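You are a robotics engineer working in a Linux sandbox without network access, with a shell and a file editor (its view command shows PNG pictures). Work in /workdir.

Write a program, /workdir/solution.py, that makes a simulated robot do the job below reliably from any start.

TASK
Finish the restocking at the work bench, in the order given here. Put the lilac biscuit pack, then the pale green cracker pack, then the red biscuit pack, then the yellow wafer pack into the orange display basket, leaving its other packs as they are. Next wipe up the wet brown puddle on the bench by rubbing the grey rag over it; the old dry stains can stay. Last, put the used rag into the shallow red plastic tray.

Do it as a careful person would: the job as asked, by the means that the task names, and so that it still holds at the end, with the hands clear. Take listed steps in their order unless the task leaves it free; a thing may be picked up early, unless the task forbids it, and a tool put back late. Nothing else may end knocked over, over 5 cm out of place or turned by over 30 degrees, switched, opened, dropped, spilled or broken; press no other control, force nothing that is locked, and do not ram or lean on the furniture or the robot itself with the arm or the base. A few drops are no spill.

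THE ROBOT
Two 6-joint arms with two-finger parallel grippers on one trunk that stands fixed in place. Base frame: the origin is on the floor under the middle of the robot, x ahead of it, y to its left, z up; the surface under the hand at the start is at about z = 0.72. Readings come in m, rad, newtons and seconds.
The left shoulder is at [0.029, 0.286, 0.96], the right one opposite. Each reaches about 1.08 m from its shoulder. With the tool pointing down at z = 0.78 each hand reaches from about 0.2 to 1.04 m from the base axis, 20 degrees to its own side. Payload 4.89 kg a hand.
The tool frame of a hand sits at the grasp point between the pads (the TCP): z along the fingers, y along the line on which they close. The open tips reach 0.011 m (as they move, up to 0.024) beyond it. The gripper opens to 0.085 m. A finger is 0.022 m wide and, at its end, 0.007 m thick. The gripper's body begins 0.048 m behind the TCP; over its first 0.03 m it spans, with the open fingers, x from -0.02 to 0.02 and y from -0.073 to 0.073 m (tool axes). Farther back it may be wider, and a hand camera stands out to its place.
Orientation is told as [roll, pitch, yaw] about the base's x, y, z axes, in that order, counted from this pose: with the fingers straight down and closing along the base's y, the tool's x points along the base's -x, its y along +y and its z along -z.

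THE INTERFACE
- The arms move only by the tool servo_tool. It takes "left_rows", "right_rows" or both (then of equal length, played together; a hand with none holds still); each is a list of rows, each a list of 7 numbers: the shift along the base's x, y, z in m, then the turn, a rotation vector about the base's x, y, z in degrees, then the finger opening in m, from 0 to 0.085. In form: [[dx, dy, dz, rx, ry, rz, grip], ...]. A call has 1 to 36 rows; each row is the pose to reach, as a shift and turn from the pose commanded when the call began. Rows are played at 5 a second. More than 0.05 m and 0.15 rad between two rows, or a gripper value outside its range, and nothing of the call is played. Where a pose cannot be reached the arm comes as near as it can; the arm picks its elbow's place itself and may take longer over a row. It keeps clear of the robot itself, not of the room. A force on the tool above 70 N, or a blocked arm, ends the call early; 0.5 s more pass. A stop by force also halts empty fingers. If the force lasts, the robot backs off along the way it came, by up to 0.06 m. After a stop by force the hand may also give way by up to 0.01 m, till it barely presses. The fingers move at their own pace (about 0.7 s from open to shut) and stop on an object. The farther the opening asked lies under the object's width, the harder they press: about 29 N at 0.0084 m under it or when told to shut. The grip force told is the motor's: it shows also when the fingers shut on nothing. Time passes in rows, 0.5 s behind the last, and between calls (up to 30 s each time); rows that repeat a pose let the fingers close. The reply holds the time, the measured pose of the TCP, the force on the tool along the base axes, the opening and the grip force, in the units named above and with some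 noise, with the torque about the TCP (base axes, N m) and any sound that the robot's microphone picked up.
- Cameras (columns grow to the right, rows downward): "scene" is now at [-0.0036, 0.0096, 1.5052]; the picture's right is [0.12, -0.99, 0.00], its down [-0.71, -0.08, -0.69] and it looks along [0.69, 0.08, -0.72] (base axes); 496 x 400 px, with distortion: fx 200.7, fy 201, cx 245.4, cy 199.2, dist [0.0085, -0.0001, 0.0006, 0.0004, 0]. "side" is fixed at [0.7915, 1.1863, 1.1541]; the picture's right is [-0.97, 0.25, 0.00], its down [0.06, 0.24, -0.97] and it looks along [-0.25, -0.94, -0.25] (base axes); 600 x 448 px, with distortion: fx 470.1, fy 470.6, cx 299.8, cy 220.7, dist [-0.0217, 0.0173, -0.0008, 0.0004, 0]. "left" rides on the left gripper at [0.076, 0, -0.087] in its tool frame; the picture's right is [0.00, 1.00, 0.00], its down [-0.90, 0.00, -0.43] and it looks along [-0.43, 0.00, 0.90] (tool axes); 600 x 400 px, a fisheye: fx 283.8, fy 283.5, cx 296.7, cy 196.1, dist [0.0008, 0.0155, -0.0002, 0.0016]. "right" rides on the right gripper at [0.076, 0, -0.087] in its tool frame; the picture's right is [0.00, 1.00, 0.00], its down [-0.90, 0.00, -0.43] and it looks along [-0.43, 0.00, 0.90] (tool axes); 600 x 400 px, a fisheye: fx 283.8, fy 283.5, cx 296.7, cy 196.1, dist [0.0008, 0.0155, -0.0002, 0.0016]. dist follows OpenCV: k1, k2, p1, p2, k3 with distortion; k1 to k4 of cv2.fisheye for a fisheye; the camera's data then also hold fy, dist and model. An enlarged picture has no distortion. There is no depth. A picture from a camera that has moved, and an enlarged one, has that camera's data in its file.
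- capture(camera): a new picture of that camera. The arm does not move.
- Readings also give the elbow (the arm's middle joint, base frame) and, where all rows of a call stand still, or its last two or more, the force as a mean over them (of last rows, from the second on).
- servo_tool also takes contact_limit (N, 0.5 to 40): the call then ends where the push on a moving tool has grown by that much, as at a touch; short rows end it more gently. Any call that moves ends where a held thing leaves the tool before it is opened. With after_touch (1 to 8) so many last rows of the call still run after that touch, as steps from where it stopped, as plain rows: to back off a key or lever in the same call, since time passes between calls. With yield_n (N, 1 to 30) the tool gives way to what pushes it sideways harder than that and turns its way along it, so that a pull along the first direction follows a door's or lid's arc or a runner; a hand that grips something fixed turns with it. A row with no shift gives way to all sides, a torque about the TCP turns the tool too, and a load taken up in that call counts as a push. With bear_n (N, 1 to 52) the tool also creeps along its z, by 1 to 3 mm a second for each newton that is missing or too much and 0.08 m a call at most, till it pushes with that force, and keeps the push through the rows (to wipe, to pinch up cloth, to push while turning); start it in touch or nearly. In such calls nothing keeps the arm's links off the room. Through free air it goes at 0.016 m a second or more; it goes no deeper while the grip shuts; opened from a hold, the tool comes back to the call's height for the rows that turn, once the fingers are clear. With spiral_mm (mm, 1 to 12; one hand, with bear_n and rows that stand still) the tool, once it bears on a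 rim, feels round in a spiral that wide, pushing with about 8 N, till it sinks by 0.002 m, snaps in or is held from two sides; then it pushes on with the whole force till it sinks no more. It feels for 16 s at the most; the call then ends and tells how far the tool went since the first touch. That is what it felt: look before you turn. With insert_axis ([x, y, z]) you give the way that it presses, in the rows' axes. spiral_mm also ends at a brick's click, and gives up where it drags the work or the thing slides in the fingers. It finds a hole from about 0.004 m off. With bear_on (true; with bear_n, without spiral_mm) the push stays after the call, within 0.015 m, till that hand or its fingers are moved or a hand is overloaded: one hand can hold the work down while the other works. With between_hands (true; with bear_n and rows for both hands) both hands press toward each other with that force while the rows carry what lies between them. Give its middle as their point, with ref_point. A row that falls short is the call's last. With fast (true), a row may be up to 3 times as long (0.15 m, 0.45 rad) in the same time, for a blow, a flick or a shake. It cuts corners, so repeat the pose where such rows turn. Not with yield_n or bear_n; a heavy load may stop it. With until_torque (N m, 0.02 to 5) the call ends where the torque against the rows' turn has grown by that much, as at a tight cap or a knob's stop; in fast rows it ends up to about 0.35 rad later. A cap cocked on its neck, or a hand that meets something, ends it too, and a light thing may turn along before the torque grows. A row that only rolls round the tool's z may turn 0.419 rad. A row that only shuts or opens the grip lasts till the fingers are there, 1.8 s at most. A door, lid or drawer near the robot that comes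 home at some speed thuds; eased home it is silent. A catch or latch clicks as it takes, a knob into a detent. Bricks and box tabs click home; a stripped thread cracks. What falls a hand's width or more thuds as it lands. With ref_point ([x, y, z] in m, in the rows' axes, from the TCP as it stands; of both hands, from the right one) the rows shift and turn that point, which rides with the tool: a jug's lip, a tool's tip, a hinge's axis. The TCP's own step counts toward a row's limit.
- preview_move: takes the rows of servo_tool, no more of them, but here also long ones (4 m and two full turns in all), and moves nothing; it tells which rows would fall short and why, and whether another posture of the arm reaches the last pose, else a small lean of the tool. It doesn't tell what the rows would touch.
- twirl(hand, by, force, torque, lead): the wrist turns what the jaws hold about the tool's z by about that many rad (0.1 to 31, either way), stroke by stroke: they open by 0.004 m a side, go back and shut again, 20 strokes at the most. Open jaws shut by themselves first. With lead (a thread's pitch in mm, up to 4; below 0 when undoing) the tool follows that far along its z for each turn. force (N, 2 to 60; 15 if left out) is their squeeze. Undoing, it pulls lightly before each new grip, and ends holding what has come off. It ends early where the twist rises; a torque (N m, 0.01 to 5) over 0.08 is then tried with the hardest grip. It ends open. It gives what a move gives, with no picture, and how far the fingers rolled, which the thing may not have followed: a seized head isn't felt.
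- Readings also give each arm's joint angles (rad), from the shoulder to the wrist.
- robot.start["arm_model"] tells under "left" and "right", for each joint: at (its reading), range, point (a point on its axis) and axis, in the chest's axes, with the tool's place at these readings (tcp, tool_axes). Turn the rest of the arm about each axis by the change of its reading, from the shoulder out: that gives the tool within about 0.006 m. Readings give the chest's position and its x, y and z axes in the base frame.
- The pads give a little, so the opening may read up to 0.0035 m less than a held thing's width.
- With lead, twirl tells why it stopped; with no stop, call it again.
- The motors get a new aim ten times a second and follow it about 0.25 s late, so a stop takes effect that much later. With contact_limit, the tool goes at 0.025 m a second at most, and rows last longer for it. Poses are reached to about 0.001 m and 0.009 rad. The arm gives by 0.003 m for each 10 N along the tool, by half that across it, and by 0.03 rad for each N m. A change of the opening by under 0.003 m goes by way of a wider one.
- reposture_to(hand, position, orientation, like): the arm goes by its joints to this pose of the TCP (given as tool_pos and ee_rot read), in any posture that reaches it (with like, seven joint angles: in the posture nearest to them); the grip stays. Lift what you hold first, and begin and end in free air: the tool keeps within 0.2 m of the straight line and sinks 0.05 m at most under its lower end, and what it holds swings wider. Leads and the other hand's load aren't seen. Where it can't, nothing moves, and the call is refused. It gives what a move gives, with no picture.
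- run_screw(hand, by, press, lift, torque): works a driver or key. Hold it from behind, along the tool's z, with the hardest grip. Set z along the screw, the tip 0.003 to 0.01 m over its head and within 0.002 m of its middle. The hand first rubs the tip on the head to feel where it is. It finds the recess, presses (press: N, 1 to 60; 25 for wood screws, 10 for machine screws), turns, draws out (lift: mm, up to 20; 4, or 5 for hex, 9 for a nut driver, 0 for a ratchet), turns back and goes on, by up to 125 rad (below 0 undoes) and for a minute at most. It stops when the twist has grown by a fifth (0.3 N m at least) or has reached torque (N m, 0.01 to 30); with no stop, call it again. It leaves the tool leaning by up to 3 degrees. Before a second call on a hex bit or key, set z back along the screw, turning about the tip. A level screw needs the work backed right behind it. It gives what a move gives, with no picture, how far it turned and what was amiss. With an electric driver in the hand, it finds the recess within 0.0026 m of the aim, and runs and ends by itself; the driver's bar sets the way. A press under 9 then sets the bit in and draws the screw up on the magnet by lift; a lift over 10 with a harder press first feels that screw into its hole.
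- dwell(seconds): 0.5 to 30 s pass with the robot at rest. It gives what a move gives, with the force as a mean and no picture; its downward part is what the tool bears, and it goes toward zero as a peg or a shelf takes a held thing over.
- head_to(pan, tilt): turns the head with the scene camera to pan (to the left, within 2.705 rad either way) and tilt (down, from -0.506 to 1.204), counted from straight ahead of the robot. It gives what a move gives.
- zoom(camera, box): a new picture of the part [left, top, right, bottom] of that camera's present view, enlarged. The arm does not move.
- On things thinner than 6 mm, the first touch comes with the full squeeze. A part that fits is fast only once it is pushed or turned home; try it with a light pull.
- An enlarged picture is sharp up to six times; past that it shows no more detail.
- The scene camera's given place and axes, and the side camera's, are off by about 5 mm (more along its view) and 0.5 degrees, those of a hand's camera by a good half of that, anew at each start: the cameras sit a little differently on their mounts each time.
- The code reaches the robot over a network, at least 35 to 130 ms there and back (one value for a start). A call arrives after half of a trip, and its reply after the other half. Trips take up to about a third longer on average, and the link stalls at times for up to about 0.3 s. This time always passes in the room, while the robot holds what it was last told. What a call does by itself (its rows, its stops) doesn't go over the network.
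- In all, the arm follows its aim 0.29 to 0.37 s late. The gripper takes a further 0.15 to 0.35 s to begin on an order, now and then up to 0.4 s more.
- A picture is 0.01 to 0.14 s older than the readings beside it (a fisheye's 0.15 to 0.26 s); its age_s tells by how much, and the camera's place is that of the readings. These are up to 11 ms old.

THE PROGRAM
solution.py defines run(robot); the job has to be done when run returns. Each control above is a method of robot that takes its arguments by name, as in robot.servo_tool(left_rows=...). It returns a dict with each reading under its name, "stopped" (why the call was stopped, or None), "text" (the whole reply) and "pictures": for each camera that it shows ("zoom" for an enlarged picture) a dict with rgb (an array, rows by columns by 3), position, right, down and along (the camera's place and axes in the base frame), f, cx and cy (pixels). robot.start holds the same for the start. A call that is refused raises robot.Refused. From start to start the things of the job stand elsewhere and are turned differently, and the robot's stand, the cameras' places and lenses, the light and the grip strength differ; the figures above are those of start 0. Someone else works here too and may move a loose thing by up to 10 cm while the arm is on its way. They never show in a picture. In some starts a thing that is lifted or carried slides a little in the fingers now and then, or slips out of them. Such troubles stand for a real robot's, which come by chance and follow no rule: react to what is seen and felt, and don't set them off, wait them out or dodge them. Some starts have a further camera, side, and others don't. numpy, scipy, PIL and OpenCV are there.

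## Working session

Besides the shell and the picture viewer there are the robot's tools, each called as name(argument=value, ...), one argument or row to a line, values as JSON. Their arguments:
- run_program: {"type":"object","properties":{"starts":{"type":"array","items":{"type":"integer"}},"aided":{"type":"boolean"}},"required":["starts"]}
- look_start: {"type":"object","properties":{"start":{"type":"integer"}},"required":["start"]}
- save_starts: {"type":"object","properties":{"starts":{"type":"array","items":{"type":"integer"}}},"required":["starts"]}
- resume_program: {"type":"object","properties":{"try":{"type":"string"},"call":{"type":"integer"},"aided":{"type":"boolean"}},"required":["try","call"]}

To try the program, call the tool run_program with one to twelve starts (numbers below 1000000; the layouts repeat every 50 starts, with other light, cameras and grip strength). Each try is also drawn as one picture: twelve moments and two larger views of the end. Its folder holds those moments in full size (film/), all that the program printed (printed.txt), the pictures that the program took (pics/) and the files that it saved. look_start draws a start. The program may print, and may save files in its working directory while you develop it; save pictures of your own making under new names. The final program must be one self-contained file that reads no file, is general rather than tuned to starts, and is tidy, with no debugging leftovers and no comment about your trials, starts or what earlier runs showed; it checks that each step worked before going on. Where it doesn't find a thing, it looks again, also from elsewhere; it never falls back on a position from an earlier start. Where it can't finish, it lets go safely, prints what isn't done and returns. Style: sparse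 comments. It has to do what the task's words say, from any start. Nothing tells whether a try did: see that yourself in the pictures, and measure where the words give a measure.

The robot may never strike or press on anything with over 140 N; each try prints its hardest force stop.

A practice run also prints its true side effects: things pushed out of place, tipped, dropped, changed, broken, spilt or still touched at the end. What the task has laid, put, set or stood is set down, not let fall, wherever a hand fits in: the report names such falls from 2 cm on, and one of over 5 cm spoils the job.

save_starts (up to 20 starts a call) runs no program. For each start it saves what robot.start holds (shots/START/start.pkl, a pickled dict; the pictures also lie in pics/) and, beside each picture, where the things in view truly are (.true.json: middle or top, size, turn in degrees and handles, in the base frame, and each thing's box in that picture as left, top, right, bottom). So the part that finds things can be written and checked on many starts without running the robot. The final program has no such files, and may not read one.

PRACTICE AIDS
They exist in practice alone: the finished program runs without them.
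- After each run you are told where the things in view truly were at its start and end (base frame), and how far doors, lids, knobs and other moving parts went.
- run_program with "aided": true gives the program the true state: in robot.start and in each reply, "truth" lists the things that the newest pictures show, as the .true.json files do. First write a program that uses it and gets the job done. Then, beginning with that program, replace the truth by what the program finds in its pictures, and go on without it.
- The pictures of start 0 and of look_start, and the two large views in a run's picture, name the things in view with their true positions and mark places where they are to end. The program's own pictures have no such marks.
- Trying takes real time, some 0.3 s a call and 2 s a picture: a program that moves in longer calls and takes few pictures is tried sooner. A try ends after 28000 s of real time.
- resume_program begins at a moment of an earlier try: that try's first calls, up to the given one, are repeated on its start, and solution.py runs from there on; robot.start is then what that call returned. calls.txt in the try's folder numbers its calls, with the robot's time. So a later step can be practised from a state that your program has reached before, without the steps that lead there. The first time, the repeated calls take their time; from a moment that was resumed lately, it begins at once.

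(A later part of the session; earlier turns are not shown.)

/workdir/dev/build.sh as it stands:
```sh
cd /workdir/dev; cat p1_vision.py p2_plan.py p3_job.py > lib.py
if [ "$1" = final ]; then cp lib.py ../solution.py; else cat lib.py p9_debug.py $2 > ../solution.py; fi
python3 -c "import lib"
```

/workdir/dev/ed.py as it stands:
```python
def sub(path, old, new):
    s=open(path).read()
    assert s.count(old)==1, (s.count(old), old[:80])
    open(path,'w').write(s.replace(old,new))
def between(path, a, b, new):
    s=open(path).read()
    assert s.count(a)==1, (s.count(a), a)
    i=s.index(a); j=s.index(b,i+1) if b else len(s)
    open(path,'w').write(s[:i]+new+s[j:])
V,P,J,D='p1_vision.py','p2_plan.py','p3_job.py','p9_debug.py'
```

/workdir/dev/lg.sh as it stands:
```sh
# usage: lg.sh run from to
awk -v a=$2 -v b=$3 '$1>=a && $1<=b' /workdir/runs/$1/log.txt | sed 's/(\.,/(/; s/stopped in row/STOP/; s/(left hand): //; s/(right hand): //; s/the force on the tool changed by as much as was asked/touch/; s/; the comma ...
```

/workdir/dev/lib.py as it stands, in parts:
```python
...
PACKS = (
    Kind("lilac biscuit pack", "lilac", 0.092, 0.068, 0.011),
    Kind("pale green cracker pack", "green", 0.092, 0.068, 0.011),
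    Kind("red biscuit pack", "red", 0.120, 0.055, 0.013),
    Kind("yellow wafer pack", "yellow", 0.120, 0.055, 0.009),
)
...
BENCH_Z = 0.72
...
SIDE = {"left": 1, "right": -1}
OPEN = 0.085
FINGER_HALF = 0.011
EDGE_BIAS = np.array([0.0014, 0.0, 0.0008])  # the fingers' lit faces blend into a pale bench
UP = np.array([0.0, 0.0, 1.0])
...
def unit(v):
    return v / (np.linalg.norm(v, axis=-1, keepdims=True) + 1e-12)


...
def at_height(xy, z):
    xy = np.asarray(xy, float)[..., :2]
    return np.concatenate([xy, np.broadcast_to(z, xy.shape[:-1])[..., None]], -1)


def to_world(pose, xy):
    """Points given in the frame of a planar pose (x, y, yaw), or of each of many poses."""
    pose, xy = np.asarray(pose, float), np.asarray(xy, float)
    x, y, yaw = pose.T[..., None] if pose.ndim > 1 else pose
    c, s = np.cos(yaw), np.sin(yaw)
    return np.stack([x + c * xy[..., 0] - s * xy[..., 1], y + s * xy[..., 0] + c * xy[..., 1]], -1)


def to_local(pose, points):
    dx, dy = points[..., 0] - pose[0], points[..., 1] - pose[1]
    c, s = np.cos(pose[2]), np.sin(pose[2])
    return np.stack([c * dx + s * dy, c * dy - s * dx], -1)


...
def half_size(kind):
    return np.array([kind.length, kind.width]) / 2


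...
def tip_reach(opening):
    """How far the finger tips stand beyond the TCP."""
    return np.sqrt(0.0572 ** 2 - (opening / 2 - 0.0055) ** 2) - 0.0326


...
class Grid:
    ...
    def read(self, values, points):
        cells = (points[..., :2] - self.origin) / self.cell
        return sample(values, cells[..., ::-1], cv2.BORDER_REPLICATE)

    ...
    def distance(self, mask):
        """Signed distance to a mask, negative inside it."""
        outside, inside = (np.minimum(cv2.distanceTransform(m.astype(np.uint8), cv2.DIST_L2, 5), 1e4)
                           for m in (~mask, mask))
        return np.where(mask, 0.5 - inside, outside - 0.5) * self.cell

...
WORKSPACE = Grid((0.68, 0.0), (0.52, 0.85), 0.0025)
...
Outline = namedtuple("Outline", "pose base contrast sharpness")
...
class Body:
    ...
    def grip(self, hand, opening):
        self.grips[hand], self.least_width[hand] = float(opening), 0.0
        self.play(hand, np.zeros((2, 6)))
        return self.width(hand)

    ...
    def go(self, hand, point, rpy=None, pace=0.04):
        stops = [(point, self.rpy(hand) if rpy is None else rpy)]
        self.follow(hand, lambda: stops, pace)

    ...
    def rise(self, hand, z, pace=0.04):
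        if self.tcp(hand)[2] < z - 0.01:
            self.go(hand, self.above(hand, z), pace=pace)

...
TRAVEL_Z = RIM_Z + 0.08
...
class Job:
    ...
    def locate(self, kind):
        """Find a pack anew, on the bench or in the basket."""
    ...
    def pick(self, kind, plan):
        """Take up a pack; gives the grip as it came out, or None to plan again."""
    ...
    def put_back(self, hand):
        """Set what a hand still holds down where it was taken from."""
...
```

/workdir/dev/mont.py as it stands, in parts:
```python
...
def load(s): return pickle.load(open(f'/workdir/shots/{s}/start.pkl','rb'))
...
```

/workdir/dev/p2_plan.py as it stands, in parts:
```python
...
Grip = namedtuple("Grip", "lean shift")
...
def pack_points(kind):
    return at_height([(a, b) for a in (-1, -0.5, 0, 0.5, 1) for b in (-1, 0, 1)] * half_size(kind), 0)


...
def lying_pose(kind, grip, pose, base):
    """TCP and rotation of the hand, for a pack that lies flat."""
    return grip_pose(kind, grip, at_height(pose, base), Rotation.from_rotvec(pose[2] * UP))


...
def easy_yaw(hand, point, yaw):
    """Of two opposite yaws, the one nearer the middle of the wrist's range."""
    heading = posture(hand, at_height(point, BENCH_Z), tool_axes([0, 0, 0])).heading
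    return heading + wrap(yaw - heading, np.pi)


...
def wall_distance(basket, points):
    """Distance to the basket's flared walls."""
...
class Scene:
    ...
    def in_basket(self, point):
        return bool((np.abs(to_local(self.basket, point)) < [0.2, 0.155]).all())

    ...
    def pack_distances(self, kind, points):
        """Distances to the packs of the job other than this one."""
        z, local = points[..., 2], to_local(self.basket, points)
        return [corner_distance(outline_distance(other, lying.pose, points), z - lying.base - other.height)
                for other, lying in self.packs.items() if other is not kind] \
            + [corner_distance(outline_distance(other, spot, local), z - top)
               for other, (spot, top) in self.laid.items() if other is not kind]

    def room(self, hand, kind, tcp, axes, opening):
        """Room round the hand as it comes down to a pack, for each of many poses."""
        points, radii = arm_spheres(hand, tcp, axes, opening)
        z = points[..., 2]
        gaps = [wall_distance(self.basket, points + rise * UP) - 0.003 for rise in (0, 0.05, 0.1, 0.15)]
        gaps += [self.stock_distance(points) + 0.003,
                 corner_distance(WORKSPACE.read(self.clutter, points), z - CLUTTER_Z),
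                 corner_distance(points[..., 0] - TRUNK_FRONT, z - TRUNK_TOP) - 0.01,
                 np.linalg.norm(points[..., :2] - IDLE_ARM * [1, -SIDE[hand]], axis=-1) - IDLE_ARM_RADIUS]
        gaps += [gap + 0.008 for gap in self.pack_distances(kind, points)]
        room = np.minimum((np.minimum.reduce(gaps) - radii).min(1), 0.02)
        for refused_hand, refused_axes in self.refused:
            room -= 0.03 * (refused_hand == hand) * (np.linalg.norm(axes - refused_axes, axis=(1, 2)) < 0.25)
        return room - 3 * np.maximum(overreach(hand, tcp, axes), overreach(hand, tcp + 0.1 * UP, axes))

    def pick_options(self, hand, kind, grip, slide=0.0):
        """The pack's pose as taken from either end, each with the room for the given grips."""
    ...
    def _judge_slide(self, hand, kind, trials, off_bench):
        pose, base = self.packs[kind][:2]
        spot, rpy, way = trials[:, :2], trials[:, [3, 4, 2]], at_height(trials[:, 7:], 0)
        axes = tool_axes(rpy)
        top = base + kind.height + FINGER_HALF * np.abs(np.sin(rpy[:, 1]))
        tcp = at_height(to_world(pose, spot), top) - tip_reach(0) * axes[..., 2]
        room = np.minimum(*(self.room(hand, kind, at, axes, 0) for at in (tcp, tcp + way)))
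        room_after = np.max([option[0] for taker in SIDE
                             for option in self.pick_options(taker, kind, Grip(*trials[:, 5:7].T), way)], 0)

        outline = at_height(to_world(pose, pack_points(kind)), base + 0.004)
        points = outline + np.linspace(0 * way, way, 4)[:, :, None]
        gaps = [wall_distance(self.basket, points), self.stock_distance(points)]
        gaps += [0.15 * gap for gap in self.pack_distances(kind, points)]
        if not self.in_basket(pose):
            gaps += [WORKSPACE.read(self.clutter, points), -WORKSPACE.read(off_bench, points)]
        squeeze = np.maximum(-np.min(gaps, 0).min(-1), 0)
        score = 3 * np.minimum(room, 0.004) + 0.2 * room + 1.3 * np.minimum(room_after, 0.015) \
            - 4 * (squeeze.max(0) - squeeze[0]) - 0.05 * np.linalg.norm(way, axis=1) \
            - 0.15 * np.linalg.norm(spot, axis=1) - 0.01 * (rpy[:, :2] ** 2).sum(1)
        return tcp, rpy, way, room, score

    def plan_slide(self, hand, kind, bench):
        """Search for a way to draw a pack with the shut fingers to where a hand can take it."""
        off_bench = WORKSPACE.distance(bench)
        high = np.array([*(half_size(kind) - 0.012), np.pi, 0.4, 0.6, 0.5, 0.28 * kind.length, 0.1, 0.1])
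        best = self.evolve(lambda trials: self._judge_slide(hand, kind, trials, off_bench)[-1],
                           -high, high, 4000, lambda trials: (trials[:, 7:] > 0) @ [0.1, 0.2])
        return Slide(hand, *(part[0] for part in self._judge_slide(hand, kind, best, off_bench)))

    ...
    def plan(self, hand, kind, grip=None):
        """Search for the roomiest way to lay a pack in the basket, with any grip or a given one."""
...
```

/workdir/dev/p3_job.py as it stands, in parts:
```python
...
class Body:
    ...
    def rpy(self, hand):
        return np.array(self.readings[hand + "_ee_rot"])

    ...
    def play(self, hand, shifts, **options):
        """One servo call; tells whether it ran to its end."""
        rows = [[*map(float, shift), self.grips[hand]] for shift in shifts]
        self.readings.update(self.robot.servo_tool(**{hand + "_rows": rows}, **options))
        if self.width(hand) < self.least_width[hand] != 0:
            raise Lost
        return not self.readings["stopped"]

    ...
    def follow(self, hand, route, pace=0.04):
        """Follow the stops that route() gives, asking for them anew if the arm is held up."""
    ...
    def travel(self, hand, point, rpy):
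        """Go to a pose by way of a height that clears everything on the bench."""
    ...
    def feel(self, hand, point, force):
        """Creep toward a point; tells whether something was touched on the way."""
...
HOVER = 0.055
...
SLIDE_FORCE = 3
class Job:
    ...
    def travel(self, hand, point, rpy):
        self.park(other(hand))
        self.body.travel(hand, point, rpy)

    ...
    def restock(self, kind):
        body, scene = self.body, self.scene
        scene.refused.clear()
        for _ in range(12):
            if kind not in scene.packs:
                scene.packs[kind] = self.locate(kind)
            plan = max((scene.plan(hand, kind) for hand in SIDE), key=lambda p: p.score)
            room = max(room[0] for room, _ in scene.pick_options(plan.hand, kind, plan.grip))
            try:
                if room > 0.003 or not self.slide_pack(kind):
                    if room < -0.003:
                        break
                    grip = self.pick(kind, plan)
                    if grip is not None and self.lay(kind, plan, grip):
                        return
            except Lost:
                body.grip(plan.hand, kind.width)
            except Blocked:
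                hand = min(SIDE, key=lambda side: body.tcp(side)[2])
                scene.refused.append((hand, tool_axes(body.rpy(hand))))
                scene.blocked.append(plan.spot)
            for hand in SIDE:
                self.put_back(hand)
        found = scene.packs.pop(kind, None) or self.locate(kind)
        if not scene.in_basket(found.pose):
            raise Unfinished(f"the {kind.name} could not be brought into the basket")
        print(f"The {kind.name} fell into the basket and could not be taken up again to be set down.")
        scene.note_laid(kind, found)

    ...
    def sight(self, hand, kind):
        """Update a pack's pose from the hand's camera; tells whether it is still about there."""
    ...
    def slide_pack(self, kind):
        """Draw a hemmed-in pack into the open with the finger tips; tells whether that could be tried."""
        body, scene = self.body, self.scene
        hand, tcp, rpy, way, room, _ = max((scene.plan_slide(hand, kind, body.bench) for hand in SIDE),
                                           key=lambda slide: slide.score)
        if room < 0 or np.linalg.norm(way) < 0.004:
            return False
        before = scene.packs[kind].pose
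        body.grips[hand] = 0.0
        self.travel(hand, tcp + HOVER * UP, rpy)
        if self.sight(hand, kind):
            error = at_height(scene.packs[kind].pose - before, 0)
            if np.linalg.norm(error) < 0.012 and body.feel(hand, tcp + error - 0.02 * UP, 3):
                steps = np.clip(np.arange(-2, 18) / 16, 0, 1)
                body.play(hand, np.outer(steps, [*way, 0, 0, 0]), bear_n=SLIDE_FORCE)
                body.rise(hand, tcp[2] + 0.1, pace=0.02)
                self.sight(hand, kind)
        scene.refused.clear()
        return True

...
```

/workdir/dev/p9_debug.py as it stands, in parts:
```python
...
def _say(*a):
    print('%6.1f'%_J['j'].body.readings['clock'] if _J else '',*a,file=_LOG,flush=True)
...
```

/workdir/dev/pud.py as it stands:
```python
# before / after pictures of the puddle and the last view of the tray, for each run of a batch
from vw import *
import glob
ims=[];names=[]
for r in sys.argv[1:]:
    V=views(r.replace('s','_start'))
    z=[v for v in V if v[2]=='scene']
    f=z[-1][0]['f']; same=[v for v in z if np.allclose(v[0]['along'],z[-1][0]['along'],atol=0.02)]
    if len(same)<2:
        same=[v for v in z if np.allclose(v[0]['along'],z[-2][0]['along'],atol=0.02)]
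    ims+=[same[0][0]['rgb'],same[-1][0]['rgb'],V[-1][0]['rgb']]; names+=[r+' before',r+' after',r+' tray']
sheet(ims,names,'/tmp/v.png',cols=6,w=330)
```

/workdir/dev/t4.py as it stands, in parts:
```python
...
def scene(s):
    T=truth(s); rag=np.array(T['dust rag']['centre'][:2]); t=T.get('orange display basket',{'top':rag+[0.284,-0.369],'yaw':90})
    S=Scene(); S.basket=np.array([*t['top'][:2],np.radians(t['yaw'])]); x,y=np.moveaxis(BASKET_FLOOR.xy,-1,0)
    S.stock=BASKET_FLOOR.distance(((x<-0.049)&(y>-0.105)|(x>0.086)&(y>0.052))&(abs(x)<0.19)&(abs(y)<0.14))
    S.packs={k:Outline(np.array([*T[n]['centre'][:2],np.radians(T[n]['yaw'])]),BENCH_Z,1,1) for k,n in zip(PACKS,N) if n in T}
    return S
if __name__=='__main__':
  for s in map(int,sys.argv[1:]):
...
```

```bash
cd /workdir/dev; cp p2_plan.py /tmp/p2_old.py; cp p3_job.py /tmp/p3_old.py; python3 - <<'E'
from ed import *
sub(P,'''    def room(self, hand, kind, tcp, axes, opening):
        """Room round the hand as it comes down to a pack, for each of many poses."""
''','''    def room(self, hand, kind, tcp, axes, opening, rises=(0, 0.05, 0.1, 0.15)):
        """Room round the hand as it comes down to a pack, for each of many poses."""
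''')
sub(P,"- 0.003 for rise in (0, 0.05, 0.1, 0.15)]","- 0.003 for rise in rises]")
sub(P,'''        top = base + kind.height + FINGER_HALF * np.abs(np.sin(rpy[:, 1]))
        tcp = at_height(to_world(pose, spot), top) - tip_reach(0) * axes[..., 2]
        room = np.minimum(*(self.room(hand, kind, at, axes, 0) for at in (tcp, tcp + way)))
''','''        # Leaning fingers touch with their lowest edge.
        edge = at_height(-np.clip(axes[:, 2, :2] / 0.1, -1, 1) * [FINGER_HALF, FINGER_THICKNESS], tip_reach(0))
        tcp = at_height(to_world(pose, spot), base + kind.height) - np.einsum("nij,nj->ni", axes, edge)
        # The hand comes down halfway along the slide, so it can reach under the basket's rim.
        room = np.min([self.room(hand, kind, tcp, axes, 0, (0, 0.03))]
                      + [self.room(hand, kind, tcp + part * way, axes, 0) for part in (0.5, 1)], 0)
''')
sub(P,"half_size(kind) - 0.012), np.pi, 0.4, 0.6,","half_size(kind) - 0.017), np.pi, 0.5, 0.6,")
sub(V,"FINGER_HALF = 0.011\n","FINGER_HALF, FINGER_THICKNESS = 0.011, 0.007\n")
between(J,'''        self.travel(hand, tcp + HOVER * UP, rpy)
        if self.sight(hand, kind):''','''        scene.refused.clear()
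        return True''','''        self.travel(hand, tcp + way / 2 + HOVER * UP, rpy)
        if self.sight(hand, kind) and np.linalg.norm((scene.packs[kind].pose - before)[:2]) < 0.012:
            tcp = tcp + at_height(scene.packs[kind].pose - before, 0)
            if any(body.feel(hand, tcp + rise * UP, 3) for rise in (0.02, -0.02)):
                steps = np.clip(np.arange(-2, 18) / 16, 0, 1)
                shift = np.pad((tcp + way - body.tcp(hand))[:2], (0, 4))
                body.play(hand, np.outer(steps, shift), bear_n=SLIDE_FORCE)
            body.follow(hand, lambda: [(tcp + way + rise * UP, rpy) for rise in (0.03, 0.1)], pace=0.02)
            self.sight(hand, kind)
''')
E
sh build.sh
cat > t6.py <<'E'
# Monte Carlo: packs displaced by up to 10 cm (or lying anywhere near the basket); ideal slides
from t4 import *
import pickle,glob
np.set_printoptions(precision=3)
def real_scene(s):
    S=scene(s); f=sorted(glob.glob('/workdir/runs/0[12]*_start%d/scene.pkl'%s))
    if f:
        b,st,cl=pickle.load(open(f[-1],'rb')); S.basket,S.stock,S.clutter=b,st,WORKSPACE.distance(cl)
    return S
BENCH=(WORKSPACE.xy[...,0]>0.27)&(WORKSPACE.xy[...,0]<1.2)
def attempt(S,kind,say):
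    for i in range(4):
        p=max((S.plan(h,kind) for h in SIDE),key=lambda p:p.score)
        room=max(r[0] for r,_ in S.pick_options(p.hand,kind,p.grip))
        say.append('%s r%.0f c%.0f'%(p.hand[0],room*1000,p.clearance*1000))
        if room>0.003: return p.clearance>0.003
        t=time.time(); sl=max((S.plan_slide(h,kind,BENCH) for h in SIDE),key=lambda p:p.score)
        say.append('slide %s %s %s r%.0f %.0fs'%(sl.hand[0],sl.rpy.round(2),sl.way[:2],sl.room*1000,time.time()-t))
        if sl.room<0 or np.linalg.norm(sl.way)<0.004: return room>-0.003 and p.clearance>0.003
        S.packs[kind]=Outline(S.packs[kind].pose+sl.way,S.packs[kind].base,1,1)
    return False
if __name__=='__main__':
  rng=np.random.default_rng(int(sys.argv[1]))
  for n in range(int(sys.argv[2])):
    s=int(rng.integers(40)); S=real_scene(s); kind=PACKS[rng.integers(4)]
    for k in PACKS[:PACKS.index(kind)]: S.packs.pop(k,None)
    while True:
        pose=np.array([rng.uniform(0.6,1.0),rng.uniform(-0.45,0.3),rng.uniform(-3.14,3.14)])
        pts=at_height(to_world(pose,pack_points(kind)),0.724)
        w=wall_distance(S.basket,pts).min()
        if not S.in_basket(pose) and 0<w<0.03 and pose[0]<S.basket[0]-0.05 and WORKSPACE.read(S.clutter,pts).min()>0 and all(d.min()>0 for d in S.pack_distances(kind,pts)): break
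    S.packs[kind]=Outline(pose,BENCH_Z,1,1); say=[]
    ok=attempt(S,kind,say)
    print('OK  ' if ok else 'FAIL',s,kind.colour,pose,'local',to_local(S.basket,pose),'w%.0f'%(w*1000),' | '.join(say),flush=True)
E
(OMP_NUM_THREADS=1 timeout 500 python3 t6.py 1 20 > /tmp/a.txt &) ; OMP_NUM_THREADS=1 timeout 500 python3 t6.py 2 20 > /tmp/b.txt; sleep 5; cat /tmp/a.txt /tmp/b.txt
```

```text
OK   18 red [0.857 0.189 0.584] local [0.271 0.103] w24 l r-3 c20 | slide l [-0.24 -0.37 -0.9 ] [0.003 0.019] r20 8s | l r13 c18
OK   32 green [ 0.789 -0.244 -3.095] local [-0.21   0.172] w4 r r-0 c22 | slide r [ 0.38 -0.44 -0.12] [-0.034 -0.029] r17 11s | r r20 c20
OK   33 red [0.835 0.18  1.422] local [0.213 0.073] w0 l r-1 c21 | slide l [ 0.06 -0.58 -1.61] [-0.005  0.028] r19 10s | l r20 c21
OK   22 green [0.839 0.238 1.191] local [0.269 0.122] w16 l r20 c22
OK   14 red [ 0.852 -0.178  1.638] local [-0.194  0.157] w0 r r-11 c9 | slide r [ 0.42 -0.45  0.41] [-0.035 -0.031] r12 9s | r r14 c14
OK   15 lilac [ 0.887 -0.243 -2.298] local [-0.261  0.124] w7 r r20 c12
OK   0 lilac [0.915 0.236 1.07 ] local [0.218 0.095] w0 l r-18 c16 | slide l [-0.41 -0.44 -0.8 ] [-0.012  0.039] r18 11s | l r13 c18
OK   20 red [ 0.74   0.116 -2.729] local [0.147 0.222] w11 l r20 c21
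OK   25 lilac [ 0.76  -0.187  2.978] local [-0.153  0.2  ] w4 l r15 c22
OK   38 lilac [ 0.948 -0.302 -2.486] local [-0.272  0.063] w19 r r2 c17 | slide r [-0.3  -0.33  2.3 ] [ 0.003 -0.03 ] r20 12s | r r19 c15
OK   1 green [0.769 0.238 2.235] local [0.27  0.144] w24 l r20 c20
OK   31 lilac [ 0.748 -0.205  1.363] local [-0.173  0.213] w26 r r-13 c20 | slide r [ 0.39 -0.39 -0.68] [-0.036 -0.009] r19 12s | r r19 c21
OK   19 green [ 0.709 -0.193  3.099] local [-0.209  0.202] w12 l r20 c22
OK   35 yellow [ 0.696 -0.201  0.498] local [0.246 0.203] w24 r r20 c22
OK   34 yellow [ 0.749  0.198 -1.239] local [ 0.178 -0.232] w23 l r20 c22
OK   6 green [ 0.907 -0.235 -0.171] local [-0.252  0.103] w18 r r-20 c10 | slide r [-0.44 -0.4   2.34] [ 0.011 -0.07 ] r20 12s | r r9 c8
OK   33 green [ 0.719  0.161 -2.563] local [0.195 0.188] w0 l r-13 c22 | slide l [-0.36 -0.4   0.46] [-0.038  0.003] r17 9s | l r16 c22
OK   13 red [ 0.788  0.07  -2.467] local [0.152 0.223] w14 r r15 c20
OK   19 lilac [ 0.803  0.274 -1.717] local [0.257 0.108] w9 l r20 c22
OK   4 red [0.783 0.052 2.533] local [0.034 0.227] w17 l r20 c15
OK   37 yellow [ 0.868 -0.296 -1.521] local [-0.265  0.142] w6 r r20 c17
OK   7 green [ 0.744  0.073 -2.594] local [0.104 0.215] w13 l r8 c22
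OK   28 green [ 0.756 -0.023  2.892] local [0.009 0.205] w7 l r15 c22
OK   33 red [ 0.704 -0.133 -1.285] local [-0.099  0.206] w18 r r-19 c22 | slide r [ 0.39 -0.48 -0.75] [-0.067 -0.001] r20 11s | l r11 c22
OK   34 red [ 0.768 -0.249  1.468] local [0.123 0.213] w7 r r20 c22
OK   21 lilac [ 0.862 -0.287 -3.003] local [-0.255  0.147] w17 r r-4 c17 | slide r [-0.34 -0.38  2.15] [-0.015 -0.027] r20 11s | r r17 c15
OK   17 green [ 0.703 -0.121 -1.748] local [-0.225 -0.124] w0 r r-19 c19 | slide r [ 0.37 -0.47 -0.66] [-0.033 -0.043] r12 13s | r r14 c22
OK   17 yellow [0.842 0.237 2.634] local [-0.074  0.229] w29 l r-2 c22 | slide l [ 0.31 -0.36 -2.26] [0.003 0.02 ] r20 9s | l r9 c22
OK   23 green [0.781 0.091 0.331] local [0.12  0.229] w30 l r20 c17
OK   26 red [ 0.76  -0.058 -1.099] local [-0.025  0.2  ] w3 r r-19 c16 | slide r [-0.42 -0.48  0.77] [-0.051  0.003] r20 9s | l r8 c22
OK   31 yellow [ 0.738  0.079 -2.857] local [0.111 0.224] w14 l r20 c19
OK   2 red [ 0.776 -0.341  1.214] local [-0.257  0.182] w19 r r20 c20
OK   34 lilac [0.758 0.184 2.269] local [ 0.168 -0.218] w17 l r16 c22
OK   15 yellow [0.796 0.058 0.25 ] local [0.04  0.215] w5 l r20 c15
OK   2 green [ 0.75  -0.256  0.825] local [-0.172  0.209] w7 r r9 c22
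OK   6 green [ 0.819  0.022 -1.78 ] local [0.005 0.192] w4 l r-23 c15 | slide r [ 0.5  -0.45 -0.8 ] [-0.084 -0.012] r20 11s | l r13 c18
```

run_program(
  starts=[38,88,10],
)

```text
start 38: the program ran to its end; ended at 292 s after 117 calls; force stops 0; side effects: none; picture: runs/021_start38/film.png
truly, at the start (base frame, m): tea biscuit pack middle [0.756, -0.142, 0.725], turned -105.0 degrees; orange display basket top [1.01, -0.032, 0.726], turned 90.0 degrees; cracker pack middle [0.367, -0.265, 0.725], turned 158.0 degrees; cream biscuit pack middle [0.56, -0.467, 0.727], turned -72.0 degrees; wafer pack middle [0.724, -0.266, 0.725], turned -29.0 degrees; dust rag middle [0.726, 0.337, 0.733], its own corners [[0.728, 0.314, 0.723], [0.596, 0.342, 0.723], [0.79, 0.469, 0.724], [0.815, 0.236, 0.725]], 62% lying open; red tray top [0.414, 0.358, 0.724], turned 133.0 degrees
truly, at the end (base frame, m): tea biscuit pack middle [0.96, -0.011, 0.731], turned -100.0 degrees; cracker pack middle [0.96, -0.004, 0.742], turned 45.0 degrees; cream biscuit pack middle [0.961, -0.004, 0.754], turned -148.0 degrees; wafer pack middle [0.961, -0.002, 0.765], turned -148.0 degrees; dust rag middle [0.426, 0.351, 0.747], its own corners [[0.431, 0.338, 0.744], [0.39, 0.402, 0.728], [0.417, 0.352, 0.727], [0.419, 0.27, 0.728]], 24% lying open; red tray top [0.414, 0.358, 0.724], turned 133.0 degrees; sponge middle [0.42, -0.77, 0.736]; plastic tray middle [0.414, 0.358, 0.734], turned 133.0 degrees; crisp bag middle [0.725, -0.64, 0.745], turned 94.0 degrees; cardboard tray middle [0.726, -0.715, 0.759], turned 90.0 degrees

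start 88: the program ran to its end; ended at 332 s after 128 calls; force stops 0; side effects: none; picture: runs/021_start88/film.png
truly, at the start (base frame, m): tea biscuit pack middle [0.756, -0.142, 0.725], turned -105.0 degrees; cracker pack middle [0.367, -0.265, 0.725], turned 158.0 degrees; cream biscuit pack middle [0.56, -0.467, 0.727], turned -72.0 degrees; wafer pack middle [0.724, -0.266, 0.725], turned -29.0 degrees; dust rag middle [0.726, 0.337, 0.733], its own corners [[0.728, 0.314, 0.723], [0.596, 0.342, 0.723], [0.79, 0.469, 0.724], [0.815, 0.236, 0.725]], 62% lying open; red tray top [0.414, 0.358, 0.724], turned 133.0 degrees
truly, at the end (base frame, m): tea biscuit pack middle [0.951, -0.003, 0.731], turned -88.0 degrees; cracker pack middle [0.956, -0.008, 0.742], turned 82.0 degrees; cream biscuit pack middle [0.956, -0.003, 0.754], turned -143.0 degrees; wafer pack middle [0.955, -0.006, 0.765], turned -149.0 degrees; dust rag middle [0.429, 0.342, 0.743], its own corners [[0.425, 0.321, 0.742], [0.393, 0.401, 0.728], [0.425, 0.342, 0.727], [0.41, 0.252, 0.737]], 30% lying open; red tray top [0.414, 0.358, 0.724], turned 133.0 degrees; sponge middle [0.42, -0.77, 0.736]; plastic tray middle [0.414, 0.358, 0.734], turned 133.0 degrees; crisp bag middle [0.725, -0.64, 0.745], turned 94.0 degrees; cardboard tray middle [0.726, -0.715, 0.759], turned 90.0 degrees

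start 10: the program ran to its end; ended at 359 s after 147 calls; force stops 0; side effects: none; picture: runs/021_start10/film.png
truly, at the start (base frame, m): tea biscuit pack middle [0.708, 0.053, 0.725], turned 94.0 degrees; orange display basket top [0.96, -0.032, 0.726], turned 90.0 degrees; cracker pack middle [0.476, -0.462, 0.725], turned 46.0 degrees; cream biscuit pack middle [0.426, -0.107, 0.727], turned -3.0 degrees; wafer pack middle [0.654, -0.234, 0.725], turned 62.0 degrees; dust rag middle [0.676, 0.337, 0.733], its own corners [[0.678, 0.314, 0.723], [0.546, 0.342, 0.723], [0.74, 0.469, 0.724], [0.765, 0.236, 0.725]], 62% lying open; red tray top [0.388, 0.444, 0.724], turned 41.0 degrees
truly, at the end (base frame, m): tea biscuit pack middle [0.915, -0.009, 0.731], turned 98.0 degrees; orange display basket top [0.96, -0.032, 0.726], turned 90.0 degrees; cracker pack middle [0.907, -0.007, 0.742], turned 92.0 degrees; cream biscuit pack middle [1.002, 0.077, 0.732], turned -5.0 degrees; wafer pack middle [0.91, 0.0, 0.752], turned 32.0 degrees; dust rag middle [0.395, 0.439, 0.745], its own corners [[0.412, 0.413, 0.733], [0.343, 0.425, 0.726], [0.416, 0.432, 0.727], [0.489, 0.438, 0.727]], 27% lying open; red tray top [0.388, 0.444, 0.724], turned 41.0 degrees; plastic tray middle [0.388, 0.444, 0.734], turned 41.0 degrees; crisp bag middle [0.675, -0.64, 0.745], turned 94.0 degrees; sponge middle [0.37, -0.77, 0.736]; cardboard tray middle [0.676, -0.715, 0.759], turned 90.0 degrees; cake bar middle [0.6, -0.8, 0.733], turned 96.0 degrees
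```

```bash
cd /workdir/dev; for s in 38 88 10; do echo == $s; sh lg.sh 021_start$s 20 500 190 | grep -B12 "slide_pack" | grep -v "plan_slide\|plan (\|survey\|find_pud\|V0"; done; python3 pud.py 021s38 021s88 021s10 020s34 020s35 020s36 020s37 020s39
```

```text
== 38
  49.7   play left 27  [0.750 -0.141 0.813] [-0.126 -0.201 0.676] err2 F [0.9, -0.1, -0.3] w 0.0 24.4
  49.7 find_on_bench (V7,lilac,0.4500,.) -> ([0.755 -0.143 1.308],0.7200,0.9367,2.6882)
  52.6   play left 9 {'contact_limit': 3} [0.763 -0.141 0.778] [-0.126 -0.201 0.676] err1 F [-0.1, 0.3, 0.0] w 0.0 24.0
  54.7   play left 10 {'contact_limit': 3} [0.761 -0.141 0.756] [-0.126 -0.201 0.676] err19 F [0.1, 0.1, 2.5] w 0.0 23.9 STOP 8 touch
  59.5   play left 20 {'bear_n': 3} [0.745 -0.140 0.756] [-0.127 -0.201 0.676] err2 F [0.3, 0.9, 3.4] w 0.0 24.1
  62.1   play left 9  [0.743 -0.141 0.854] [-0.133 -0.194 0.675] err3 F [0.1, -0.1, -0.4] w 0.0 24.3
  62.1 find_on_bench (V8,lilac,0.4500,.) -> ([0.738 -0.142 1.310],0.7200,1.0000,2.8910)
  62.1 slide_pack (lilac) -> True
== 88
  41.0   play right 22  [0.754 -0.088 0.985] [0.049 -0.082 0.641] err1 F [-0.2, 0.0, 0.2] w 0.0 21.0
  45.4   play right 18  [0.751 -0.147 0.815] [0.080 -0.241 -0.625] err3 F [-0.3, 0.4, 0.2] w 0.0 21.0
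  45.4 find_on_bench (V6,lilac,0.4500,.) -> ([0.756 -0.142 1.314],0.7200,0.9965,2.6498)
  48.3   play right 9 {'contact_limit': 3} [0.762 -0.142 0.776] [0.080 -0.241 -0.625] err2 F [0.3, -0.2, 0.5] w 0.0 21.4
  50.4   play right 9 {'contact_limit': 3} [0.761 -0.143 0.753] [0.080 -0.241 -0.625] err15 F [0.0, -0.2, 0.6] w 0.0 20.8 STOP 8 touch
  55.1   play right 20 {'bear_n': 3} [0.747 -0.144 0.751] [0.084 -0.244 -0.625] err2 F [0.2, 0.4, 2.2] w 0.0 20.5
  57.7   play right 9  [0.746 -0.145 0.855] [0.073 -0.241 -0.630] err3 F [0.3, 0.3, 0.0] w 0.0 20.8
  57.7 find_on_bench (V7,lilac,0.4500,.) -> ([0.782 -0.187 1.263],0.7200,0.9557,2.5049)
  57.7 slide_pack (lilac) -> True
--
  80.7   play right 23  [0.727 -0.228 0.954] [-0.269 0.122 1.449] err3 F [0.6, -0.7, 0.1] w 0.0 21.2
  84.7   play right 16  [0.767 -0.195 0.812] [-0.414 0.279 2.349] err2 F [0.8, 0.1, 0.2] w 0.0 21.6
  84.7 find_on_bench (V8,lilac,0.4500,.) -> ([0.783 -0.188 1.277],0.7200,0.6655,1.6505)
  87.6   play right 9 {'contact_limit': 3} [0.783 -0.191 0.779] [-0.414 0.278 2.349] err2 F [0.0, 0.7, 0.3] w 0.0 21.5
  89.8   play right 10 {'contact_limit': 3} [0.783 -0.191 0.756] [-0.414 0.278 2.349] err18 F [0.8, -0.3, 0.8] w 0.0 21.5 STOP 8 touch
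  94.5   play right 20 {'bear_n': 3} [0.755 -0.196 0.756] [-0.421 0.281 2.345] err2 F [1.5, 0.8, 8.1] w 0.0 21.6
  97.1   play right 9  [0.751 -0.198 0.855] [-0.414 0.277 2.349] err4 F [0.6, 0.5, -0.2] w 0.0 20.5
  97.1 find_on_bench (V9,lilac,0.4500,.) -> ([0.754 -0.192 1.261],0.7200,0.7927,2.0974)
  97.1 slide_pack (lilac) -> True
== 10
  40.8   play right 22  [0.521 -0.483 1.065] [-0.002 0.026 0.487] err1 F [-0.6, 1.4, 0.5] w 0.0853 0.0
  42.9   play right 7  [0.469 -0.562 1.071] [0.004 0.005 0.005] err2 F [-0.2, 1.4, -0.3] w 0.0853 0.0
  48.2   play left 23  [0.702 0.051 0.811] [-0.059 -0.257 0.558] err3 F [0.3, 0.9, 0.2] w 0.0 28.5
  48.2 find_on_bench (V6,lilac,0.4500,.) -> ([0.708 0.052 1.642],0.7200,0.9644,2.6630)
  50.8   play left 8 {'contact_limit': 3} [0.713 0.053 0.777] [-0.059 -0.257 0.558] err1 F [0.3, -0.7, 0.0] w 0.0 28.1
  52.8   play left 9 {'contact_limit': 3} [0.713 0.053 0.757] [-0.059 -0.257 0.557] err19 F [-0.5, 0.3, 0.8] w 0.0 27.8 STOP 7 touch
  57.4   play left 20 {'bear_n': 3} [0.689 0.055 0.757] [-0.061 -0.258 0.558] err1 F [0.5, 0.1, 2.7] w 0.0 28.2
  59.9   play left 9  [0.687 0.054 0.855] [-0.059 -0.257 0.559] err3 F [-0.1, -0.2, -0.8] w 0.0 28.1
  59.9 find_on_bench (V7,lilac,0.4500,.) -> ([0.684 0.054 1.642],0.7200,1.0000,2.8029)
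  59.9 slide_pack (lilac) -> True
```

View /tmp/v.png

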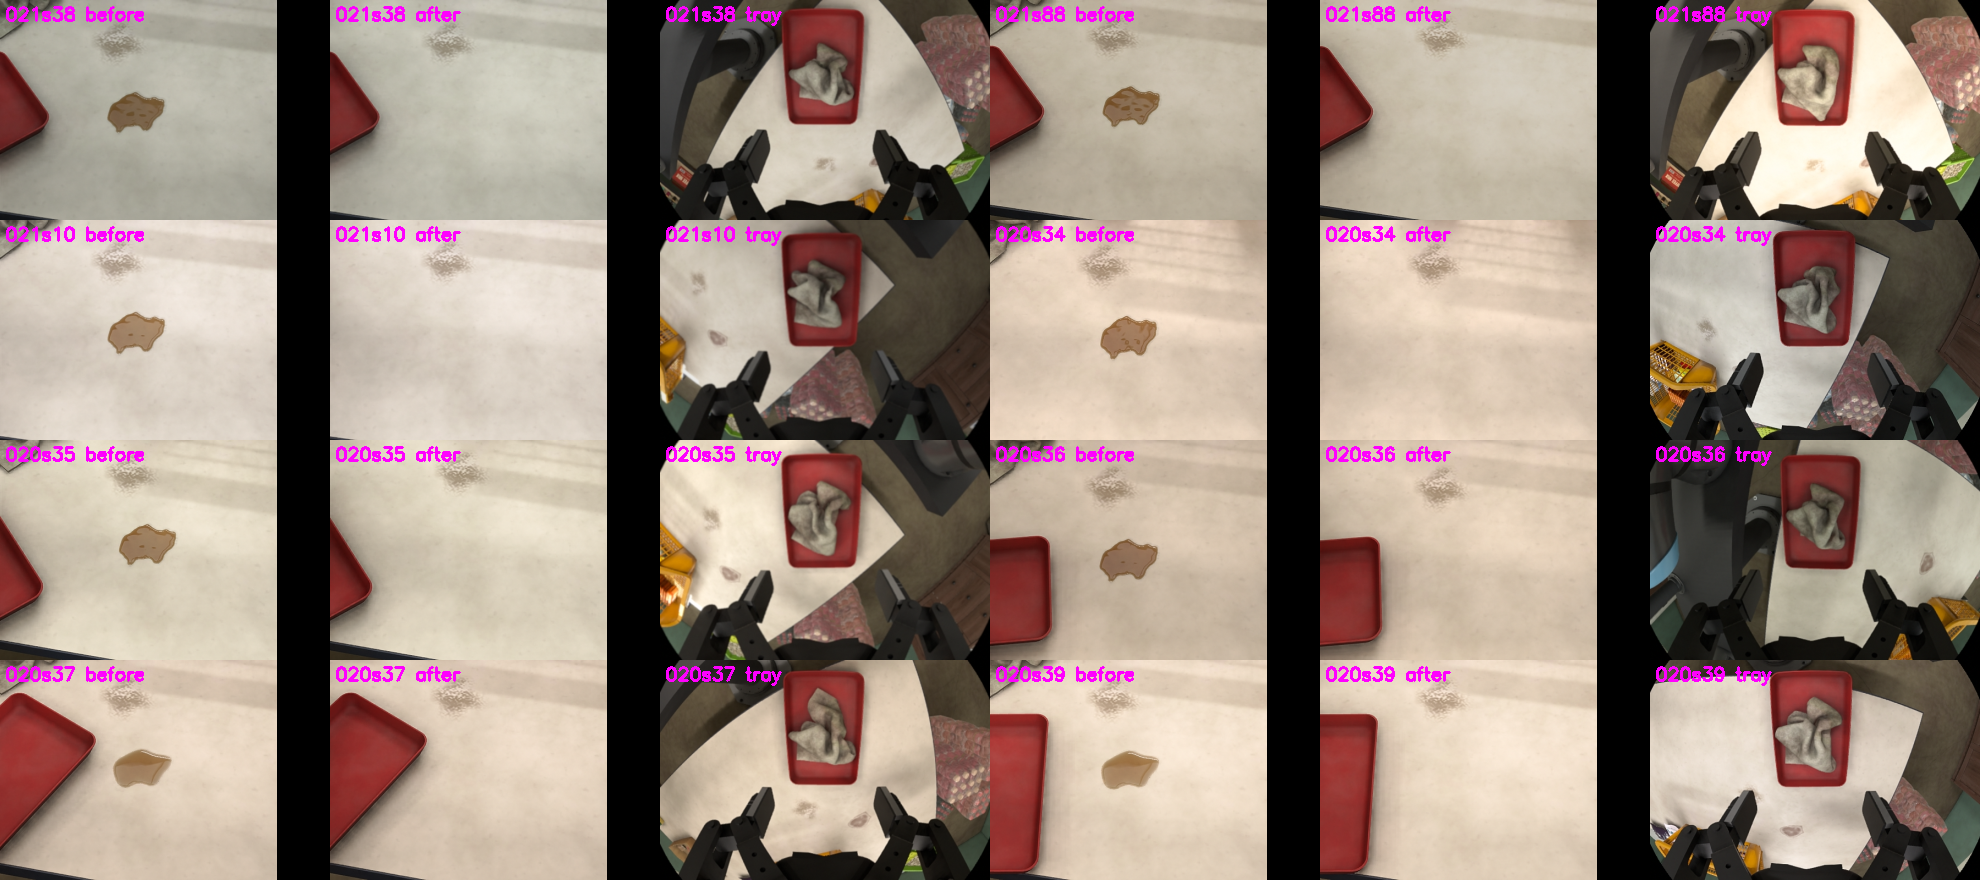

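```bash
cd /workdir/dev; cat > x_wall.py <<'E'

# packs pushed under the basket's wall first (practice only)
_restock0=Job.restock
def _restock(self,kind):
    b,S=self.body,self.scene
    r=np.random.default_rng(int(abs(b.robot.start['pictures']['scene']['position'][0])*1e7)+PACKS.index(kind))
    if kind not in S.packs: S.packs[kind]=self.locate(kind)
    real=S.packs[kind]
    while True:
        pose=np.array([r.uniform(0.6,1.0),r.uniform(-0.4,0.1),r.uniform(-3.14,3.14)])
        pts=at_height(to_world(pose,pack_points(kind)),0.724); w=wall_distance(S.basket,pts).min()
        if not S.in_basket(pose) and 0.006<w<0.02 and pose[0]<S.basket[0]-0.08 and WORKSPACE.read(S.clutter,pts).min()>0.08 and all(d.min()>0.1 for d in S.pack_distances(kind,pts)[:len(S.packs)-1]):
            S.packs[kind]=Outline(pose,BENCH_Z,1,1)
            if max(o[0].max() for h in SIDE for o in S.pick_options(h,kind,Grip(np.linspace(-0.5,0.5,9),0.0)))<-0.005: break
    sl=max((S.plan_slide(h,kind,b.bench) for h in SIDE),key=lambda s:s.score)
    d=sl.way+0.035*unit(sl.way); h='right'; g=Grip(0.0,0.0)
    S.packs[kind]=real
    try:
        for _ in range(3):
            if kind not in S.packs: S.packs[kind]=self.locate(kind)
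            got=self.pick(kind,S.plan(h,kind,g))
            if got: break
            self.put_back(h)
        if got:
            tcp,rot=lying_pose(kind,got,at_height(pose+d,easy_yaw(h,pose,pose[2])),BENCH_Z); rpy=rot.as_euler('xyz')
            self.travel(h,tcp+0.03*UP,rpy); b.feel(h,tcp,3); b.grip(h,kind.width+0.01); b.rise(h,TRAVEL_Z)
            h=sl.hand; b.grips[h]=0.0
            self.travel(h,sl.tcp+d+0.03*UP,sl.rpy); b.feel(h,sl.tcp+d-0.02*UP,3)
            b.play(h,np.outer(np.clip(np.arange(-2,24)/22,0,1),[*-d,0,0,0]),bear_n=3)
            b.go(h,b.tcp(h)+0.02*UP); b.go(h,sl.tcp+d+0.05*UP); b.rise(h,TRAVEL_Z)
            _say('PUSHED TO WALL',kind.colour,pose)
    except Lost:
        b.grip(h,OPEN)
    for h in SIDE: self.put_back(h)
    S.packs.pop(kind,None)
    return _restock0(self,kind)
Job.restock=_restock
Job.wipe=Job.stow_rag=lambda self:None
E
sh build.sh x x_wall.py
```

```text
(no output)
```

run_program(
  starts=[38,33,6,17],
  aided=true,
)

```text
start 38: the program ran to its end; ended at 840 s after 333 calls; force stops 1, the hardest at 76 N; side effects: basket was pushed out of place; picture: runs/022_start38/film.png
truly, at the start (base frame, m): tea biscuit pack middle [0.756, -0.142, 0.725], turned -105.0 degrees; orange display basket top [1.01, -0.032, 0.726], turned 90.0 degrees; cracker pack middle [0.367, -0.265, 0.725], turned 158.0 degrees; cream biscuit pack middle [0.56, -0.467, 0.727], turned -72.0 degrees; wafer pack middle [0.724, -0.266, 0.725], turned -29.0 degrees; dust rag middle [0.726, 0.337, 0.733], its own corners [[0.728, 0.314, 0.723], [0.596, 0.342, 0.723], [0.79, 0.469, 0.724], [0.815, 0.236, 0.725]], 62% lying open; red tray top [0.414, 0.358, 0.724], turned 133.0 degrees
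truly, at the end (base frame, m): tea biscuit pack middle [1.087, 0.015, 0.731], turned 90.0 degrees; orange display basket top [1.132, -0.027, 0.726], turned 69.0 degrees; cracker pack middle [0.727, -0.077, 0.725], turned -29.0 degrees; cream biscuit pack middle [0.56, -0.467, 0.727], turned -72.0 degrees; wafer pack middle [0.724, -0.266, 0.725], turned -29.0 degrees; dust rag middle [0.726, 0.337, 0.733], its own corners [[0.728, 0.314, 0.723], [0.596, 0.342, 0.723], [0.79, 0.469, 0.724], [0.815, 0.236, 0.725]], 62% lying open; red tray top [0.414, 0.358, 0.724], turned 133.0 degrees; sponge middle [0.42, -0.77, 0.736]; plastic tray middle [0.414, 0.358, 0.734], turned 133.0 degrees; crisp bag middle [0.725, -0.64, 0.745], turned 94.0 degrees; cardboard tray middle [0.726, -0.715, 0.759], turned 90.0 degrees
Stopped: the pale green cracker pack could not be brought into the basket. Not done: put the pale green cracker pack into the basket; put the red biscuit pack into the basket; put the yellow wafer pack into the basket; wipe up the puddle; put the rag into the tray.

start 33: the program ran to its end; ended at 492 s after 165 calls; force stops 0; side effects: none; picture: runs/022_start33/film.png
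truly, at the start (base frame, m): tea biscuit pack middle [0.593, -0.073, 0.725], turned -163.0 degrees; orange display basket top [0.91, -0.032, 0.726], turned 90.0 degrees; cracker pack middle [0.379, -0.406, 0.725], turned 137.0 degrees; cream biscuit pack middle [0.312, -0.273, 0.727], turned 29.0 degrees; wafer pack middle [0.63, -0.367, 0.725], turned -91.0 degrees; dust rag middle [0.626, 0.337, 0.733], its own corners [[0.628, 0.314, 0.723], [0.496, 0.343, 0.723], [0.69, 0.47, 0.724], [0.715, 0.237, 0.725]], 62% lying open; red tray top [0.33, 0.317, 0.724], turned 68.0 degrees
truly, at the end (base frame, m): tea biscuit pack middle [0.964, 0.012, 0.731], turned 109.0 degrees; orange display basket top [0.91, -0.032, 0.726], turned 90.0 degrees; cracker pack middle [0.88, -0.006, 0.731], turned 92.0 degrees; cream biscuit pack middle [0.884, 0.007, 0.743], turned -114.0 degrees; wafer pack middle [0.968, 0.106, 0.73], turned 6.0 degrees; dust rag middle [0.626, 0.337, 0.733], its own corners [[0.628, 0.314, 0.723], [0.496, 0.343, 0.723], [0.69, 0.47, 0.724], [0.715, 0.237, 0.725]], 62% lying open; red tray top [0.33, 0.317, 0.724], turned 68.0 degrees; crisp bag middle [0.625, -0.64, 0.745], turned 94.0 degrees; cardboard tray middle [0.626, -0.715, 0.759], turned 90.0 degrees; cake bar middle [0.55, -0.8, 0.733], turned 96.0 degrees; sponge middle [0.32, -0.77, 0.736], turned 90.0 degrees; plastic tray middle [0.33, 0.317, 0.734], turned 68.0 degrees

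start 6: the program ran to its end; ended at 430 s after 160 calls; force stops 0; side effects: none; picture: runs/022_start6/film.png
truly, at the start (base frame, m): tea biscuit pack middle [0.573, 0.002, 0.725], turned -154.0 degrees; orange display basket top [1.01, 0.018, 0.726], turned 90.0 degrees; cracker pack middle [0.546, -0.279, 0.725], turned -108.0 degrees; cream biscuit pack middle [0.348, -0.381, 0.727], turned -156.0 degrees; wafer pack middle [0.796, -0.349, 0.725], turned 165.0 degrees; dust rag middle [0.726, 0.387, 0.733], its own corners [[0.728, 0.364, 0.723], [0.596, 0.392, 0.723], [0.79, 0.519, 0.724], [0.815, 0.286, 0.725]], 62% lying open; red tray top [0.413, 0.506, 0.724], turned 11.0 degrees
truly, at the end (base frame, m): tea biscuit pack middle [0.973, 0.045, 0.731], turned -66.0 degrees; orange display basket top [1.01, 0.018, 0.726], turned 90.0 degrees; cracker pack middle [0.975, 0.043, 0.742], turned 114.0 degrees; cream biscuit pack middle [0.963, 0.045, 0.754], turned -145.0 degrees; wafer pack middle [0.973, 0.054, 0.765], turned -120.0 degrees; dust rag middle [0.726, 0.387, 0.733], its own corners [[0.728, 0.364, 0.723], [0.596, 0.392, 0.723], [0.79, 0.519, 0.724], [0.815, 0.286, 0.725]], 62% lying open; red tray top [0.413, 0.506, 0.724], turned 11.0 degrees; plastic tray middle [0.413, 0.506, 0.734], turned 11.0 degrees; sponge middle [0.42, -0.72, 0.736]; crisp bag middle [0.725, -0.59, 0.745], turned 94.0 degrees; cake bar middle [0.65, -0.75, 0.733], turned 96.0 degrees; cardboard tray middle [0.726, -0.665, 0.759], turned 90.0 degrees

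start 17: the program ran to its end; ended at 466 s after 196 calls; force stops 0; side effects: none; picture: runs/022_start17/film.png
truly, at the start (base frame, m): tea biscuit pack middle [0.747, -0.278, 0.725], turned -154.0 degrees; orange display basket top [0.924, 0.011, 0.726], turned 2.0 degrees; cracker pack middle [0.446, -0.215, 0.725], turned 36.0 degrees; cream biscuit pack middle [0.388, -0.395, 0.727], turned 129.0 degrees; wafer pack middle [0.762, -0.424, 0.725], turned 119.0 degrees; dust rag middle [0.726, 0.337, 0.733], its own corners [[0.728, 0.314, 0.723], [0.596, 0.342, 0.723], [0.79, 0.469, 0.724], [0.815, 0.236, 0.725]], 62% lying open; red tray top [0.417, 0.353, 0.724], turned -153.0 degrees; sandwich biscuit pack middle [0.812, 0.114, 0.753], turned 0.0 degrees; sandwich biscuit pack middle [0.814, 0.083, 0.753], turned 0.0 degrees; sandwich biscuit pack middle [0.812, 0.067, 0.753], turned 0.0 degrees; sandwich biscuit pack middle [0.815, 0.099, 0.753], turned 0.0 degrees; sandwich biscuit pack middle [0.813, 0.052, 0.753], turned 0.0 degrees; sandwich biscuit pack middle [0.811, 0.036, 0.753], turned 1.0 degrees
truly, at the end (base frame, m): tea biscuit pack middle [1.028, -0.016, 0.731], turned -149.0 degrees; orange display basket top [0.924, 0.014, 0.726], turned 2.0 degrees; cracker pack middle [0.791, -0.224, 0.725], turned -17.0 degrees; cream biscuit pack middle [0.388, -0.395, 0.727], turned 129.0 degrees; wafer pack middle [0.762, -0.424, 0.725], turned 119.0 degrees; dust rag middle [0.726, 0.337, 0.733], its own corners [[0.728, 0.314, 0.723], [0.596, 0.342, 0.723], [0.79, 0.469, 0.724], [0.815, 0.236, 0.725]], 62% lying open; red tray top [0.417, 0.353, 0.724], turned -153.0 degrees; sponge middle [0.42, -0.77, 0.736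]; plastic tray middle [0.417, 0.353, 0.734], turned -153.0 degrees; crisp bag middle [0.725, -0.64, 0.745], turned 94.0 degrees; cardboard tray middle [0.726, -0.715, 0.759], turned 90.0 degrees
Stopped: the pale green cracker pack could not be brought into the basket. Not done: put the pale green cracker pack into the basket; put the red biscuit pack into the basket; put the yellow wafer pack into the basket; wipe up the puddle; put the rag into the tray.
```

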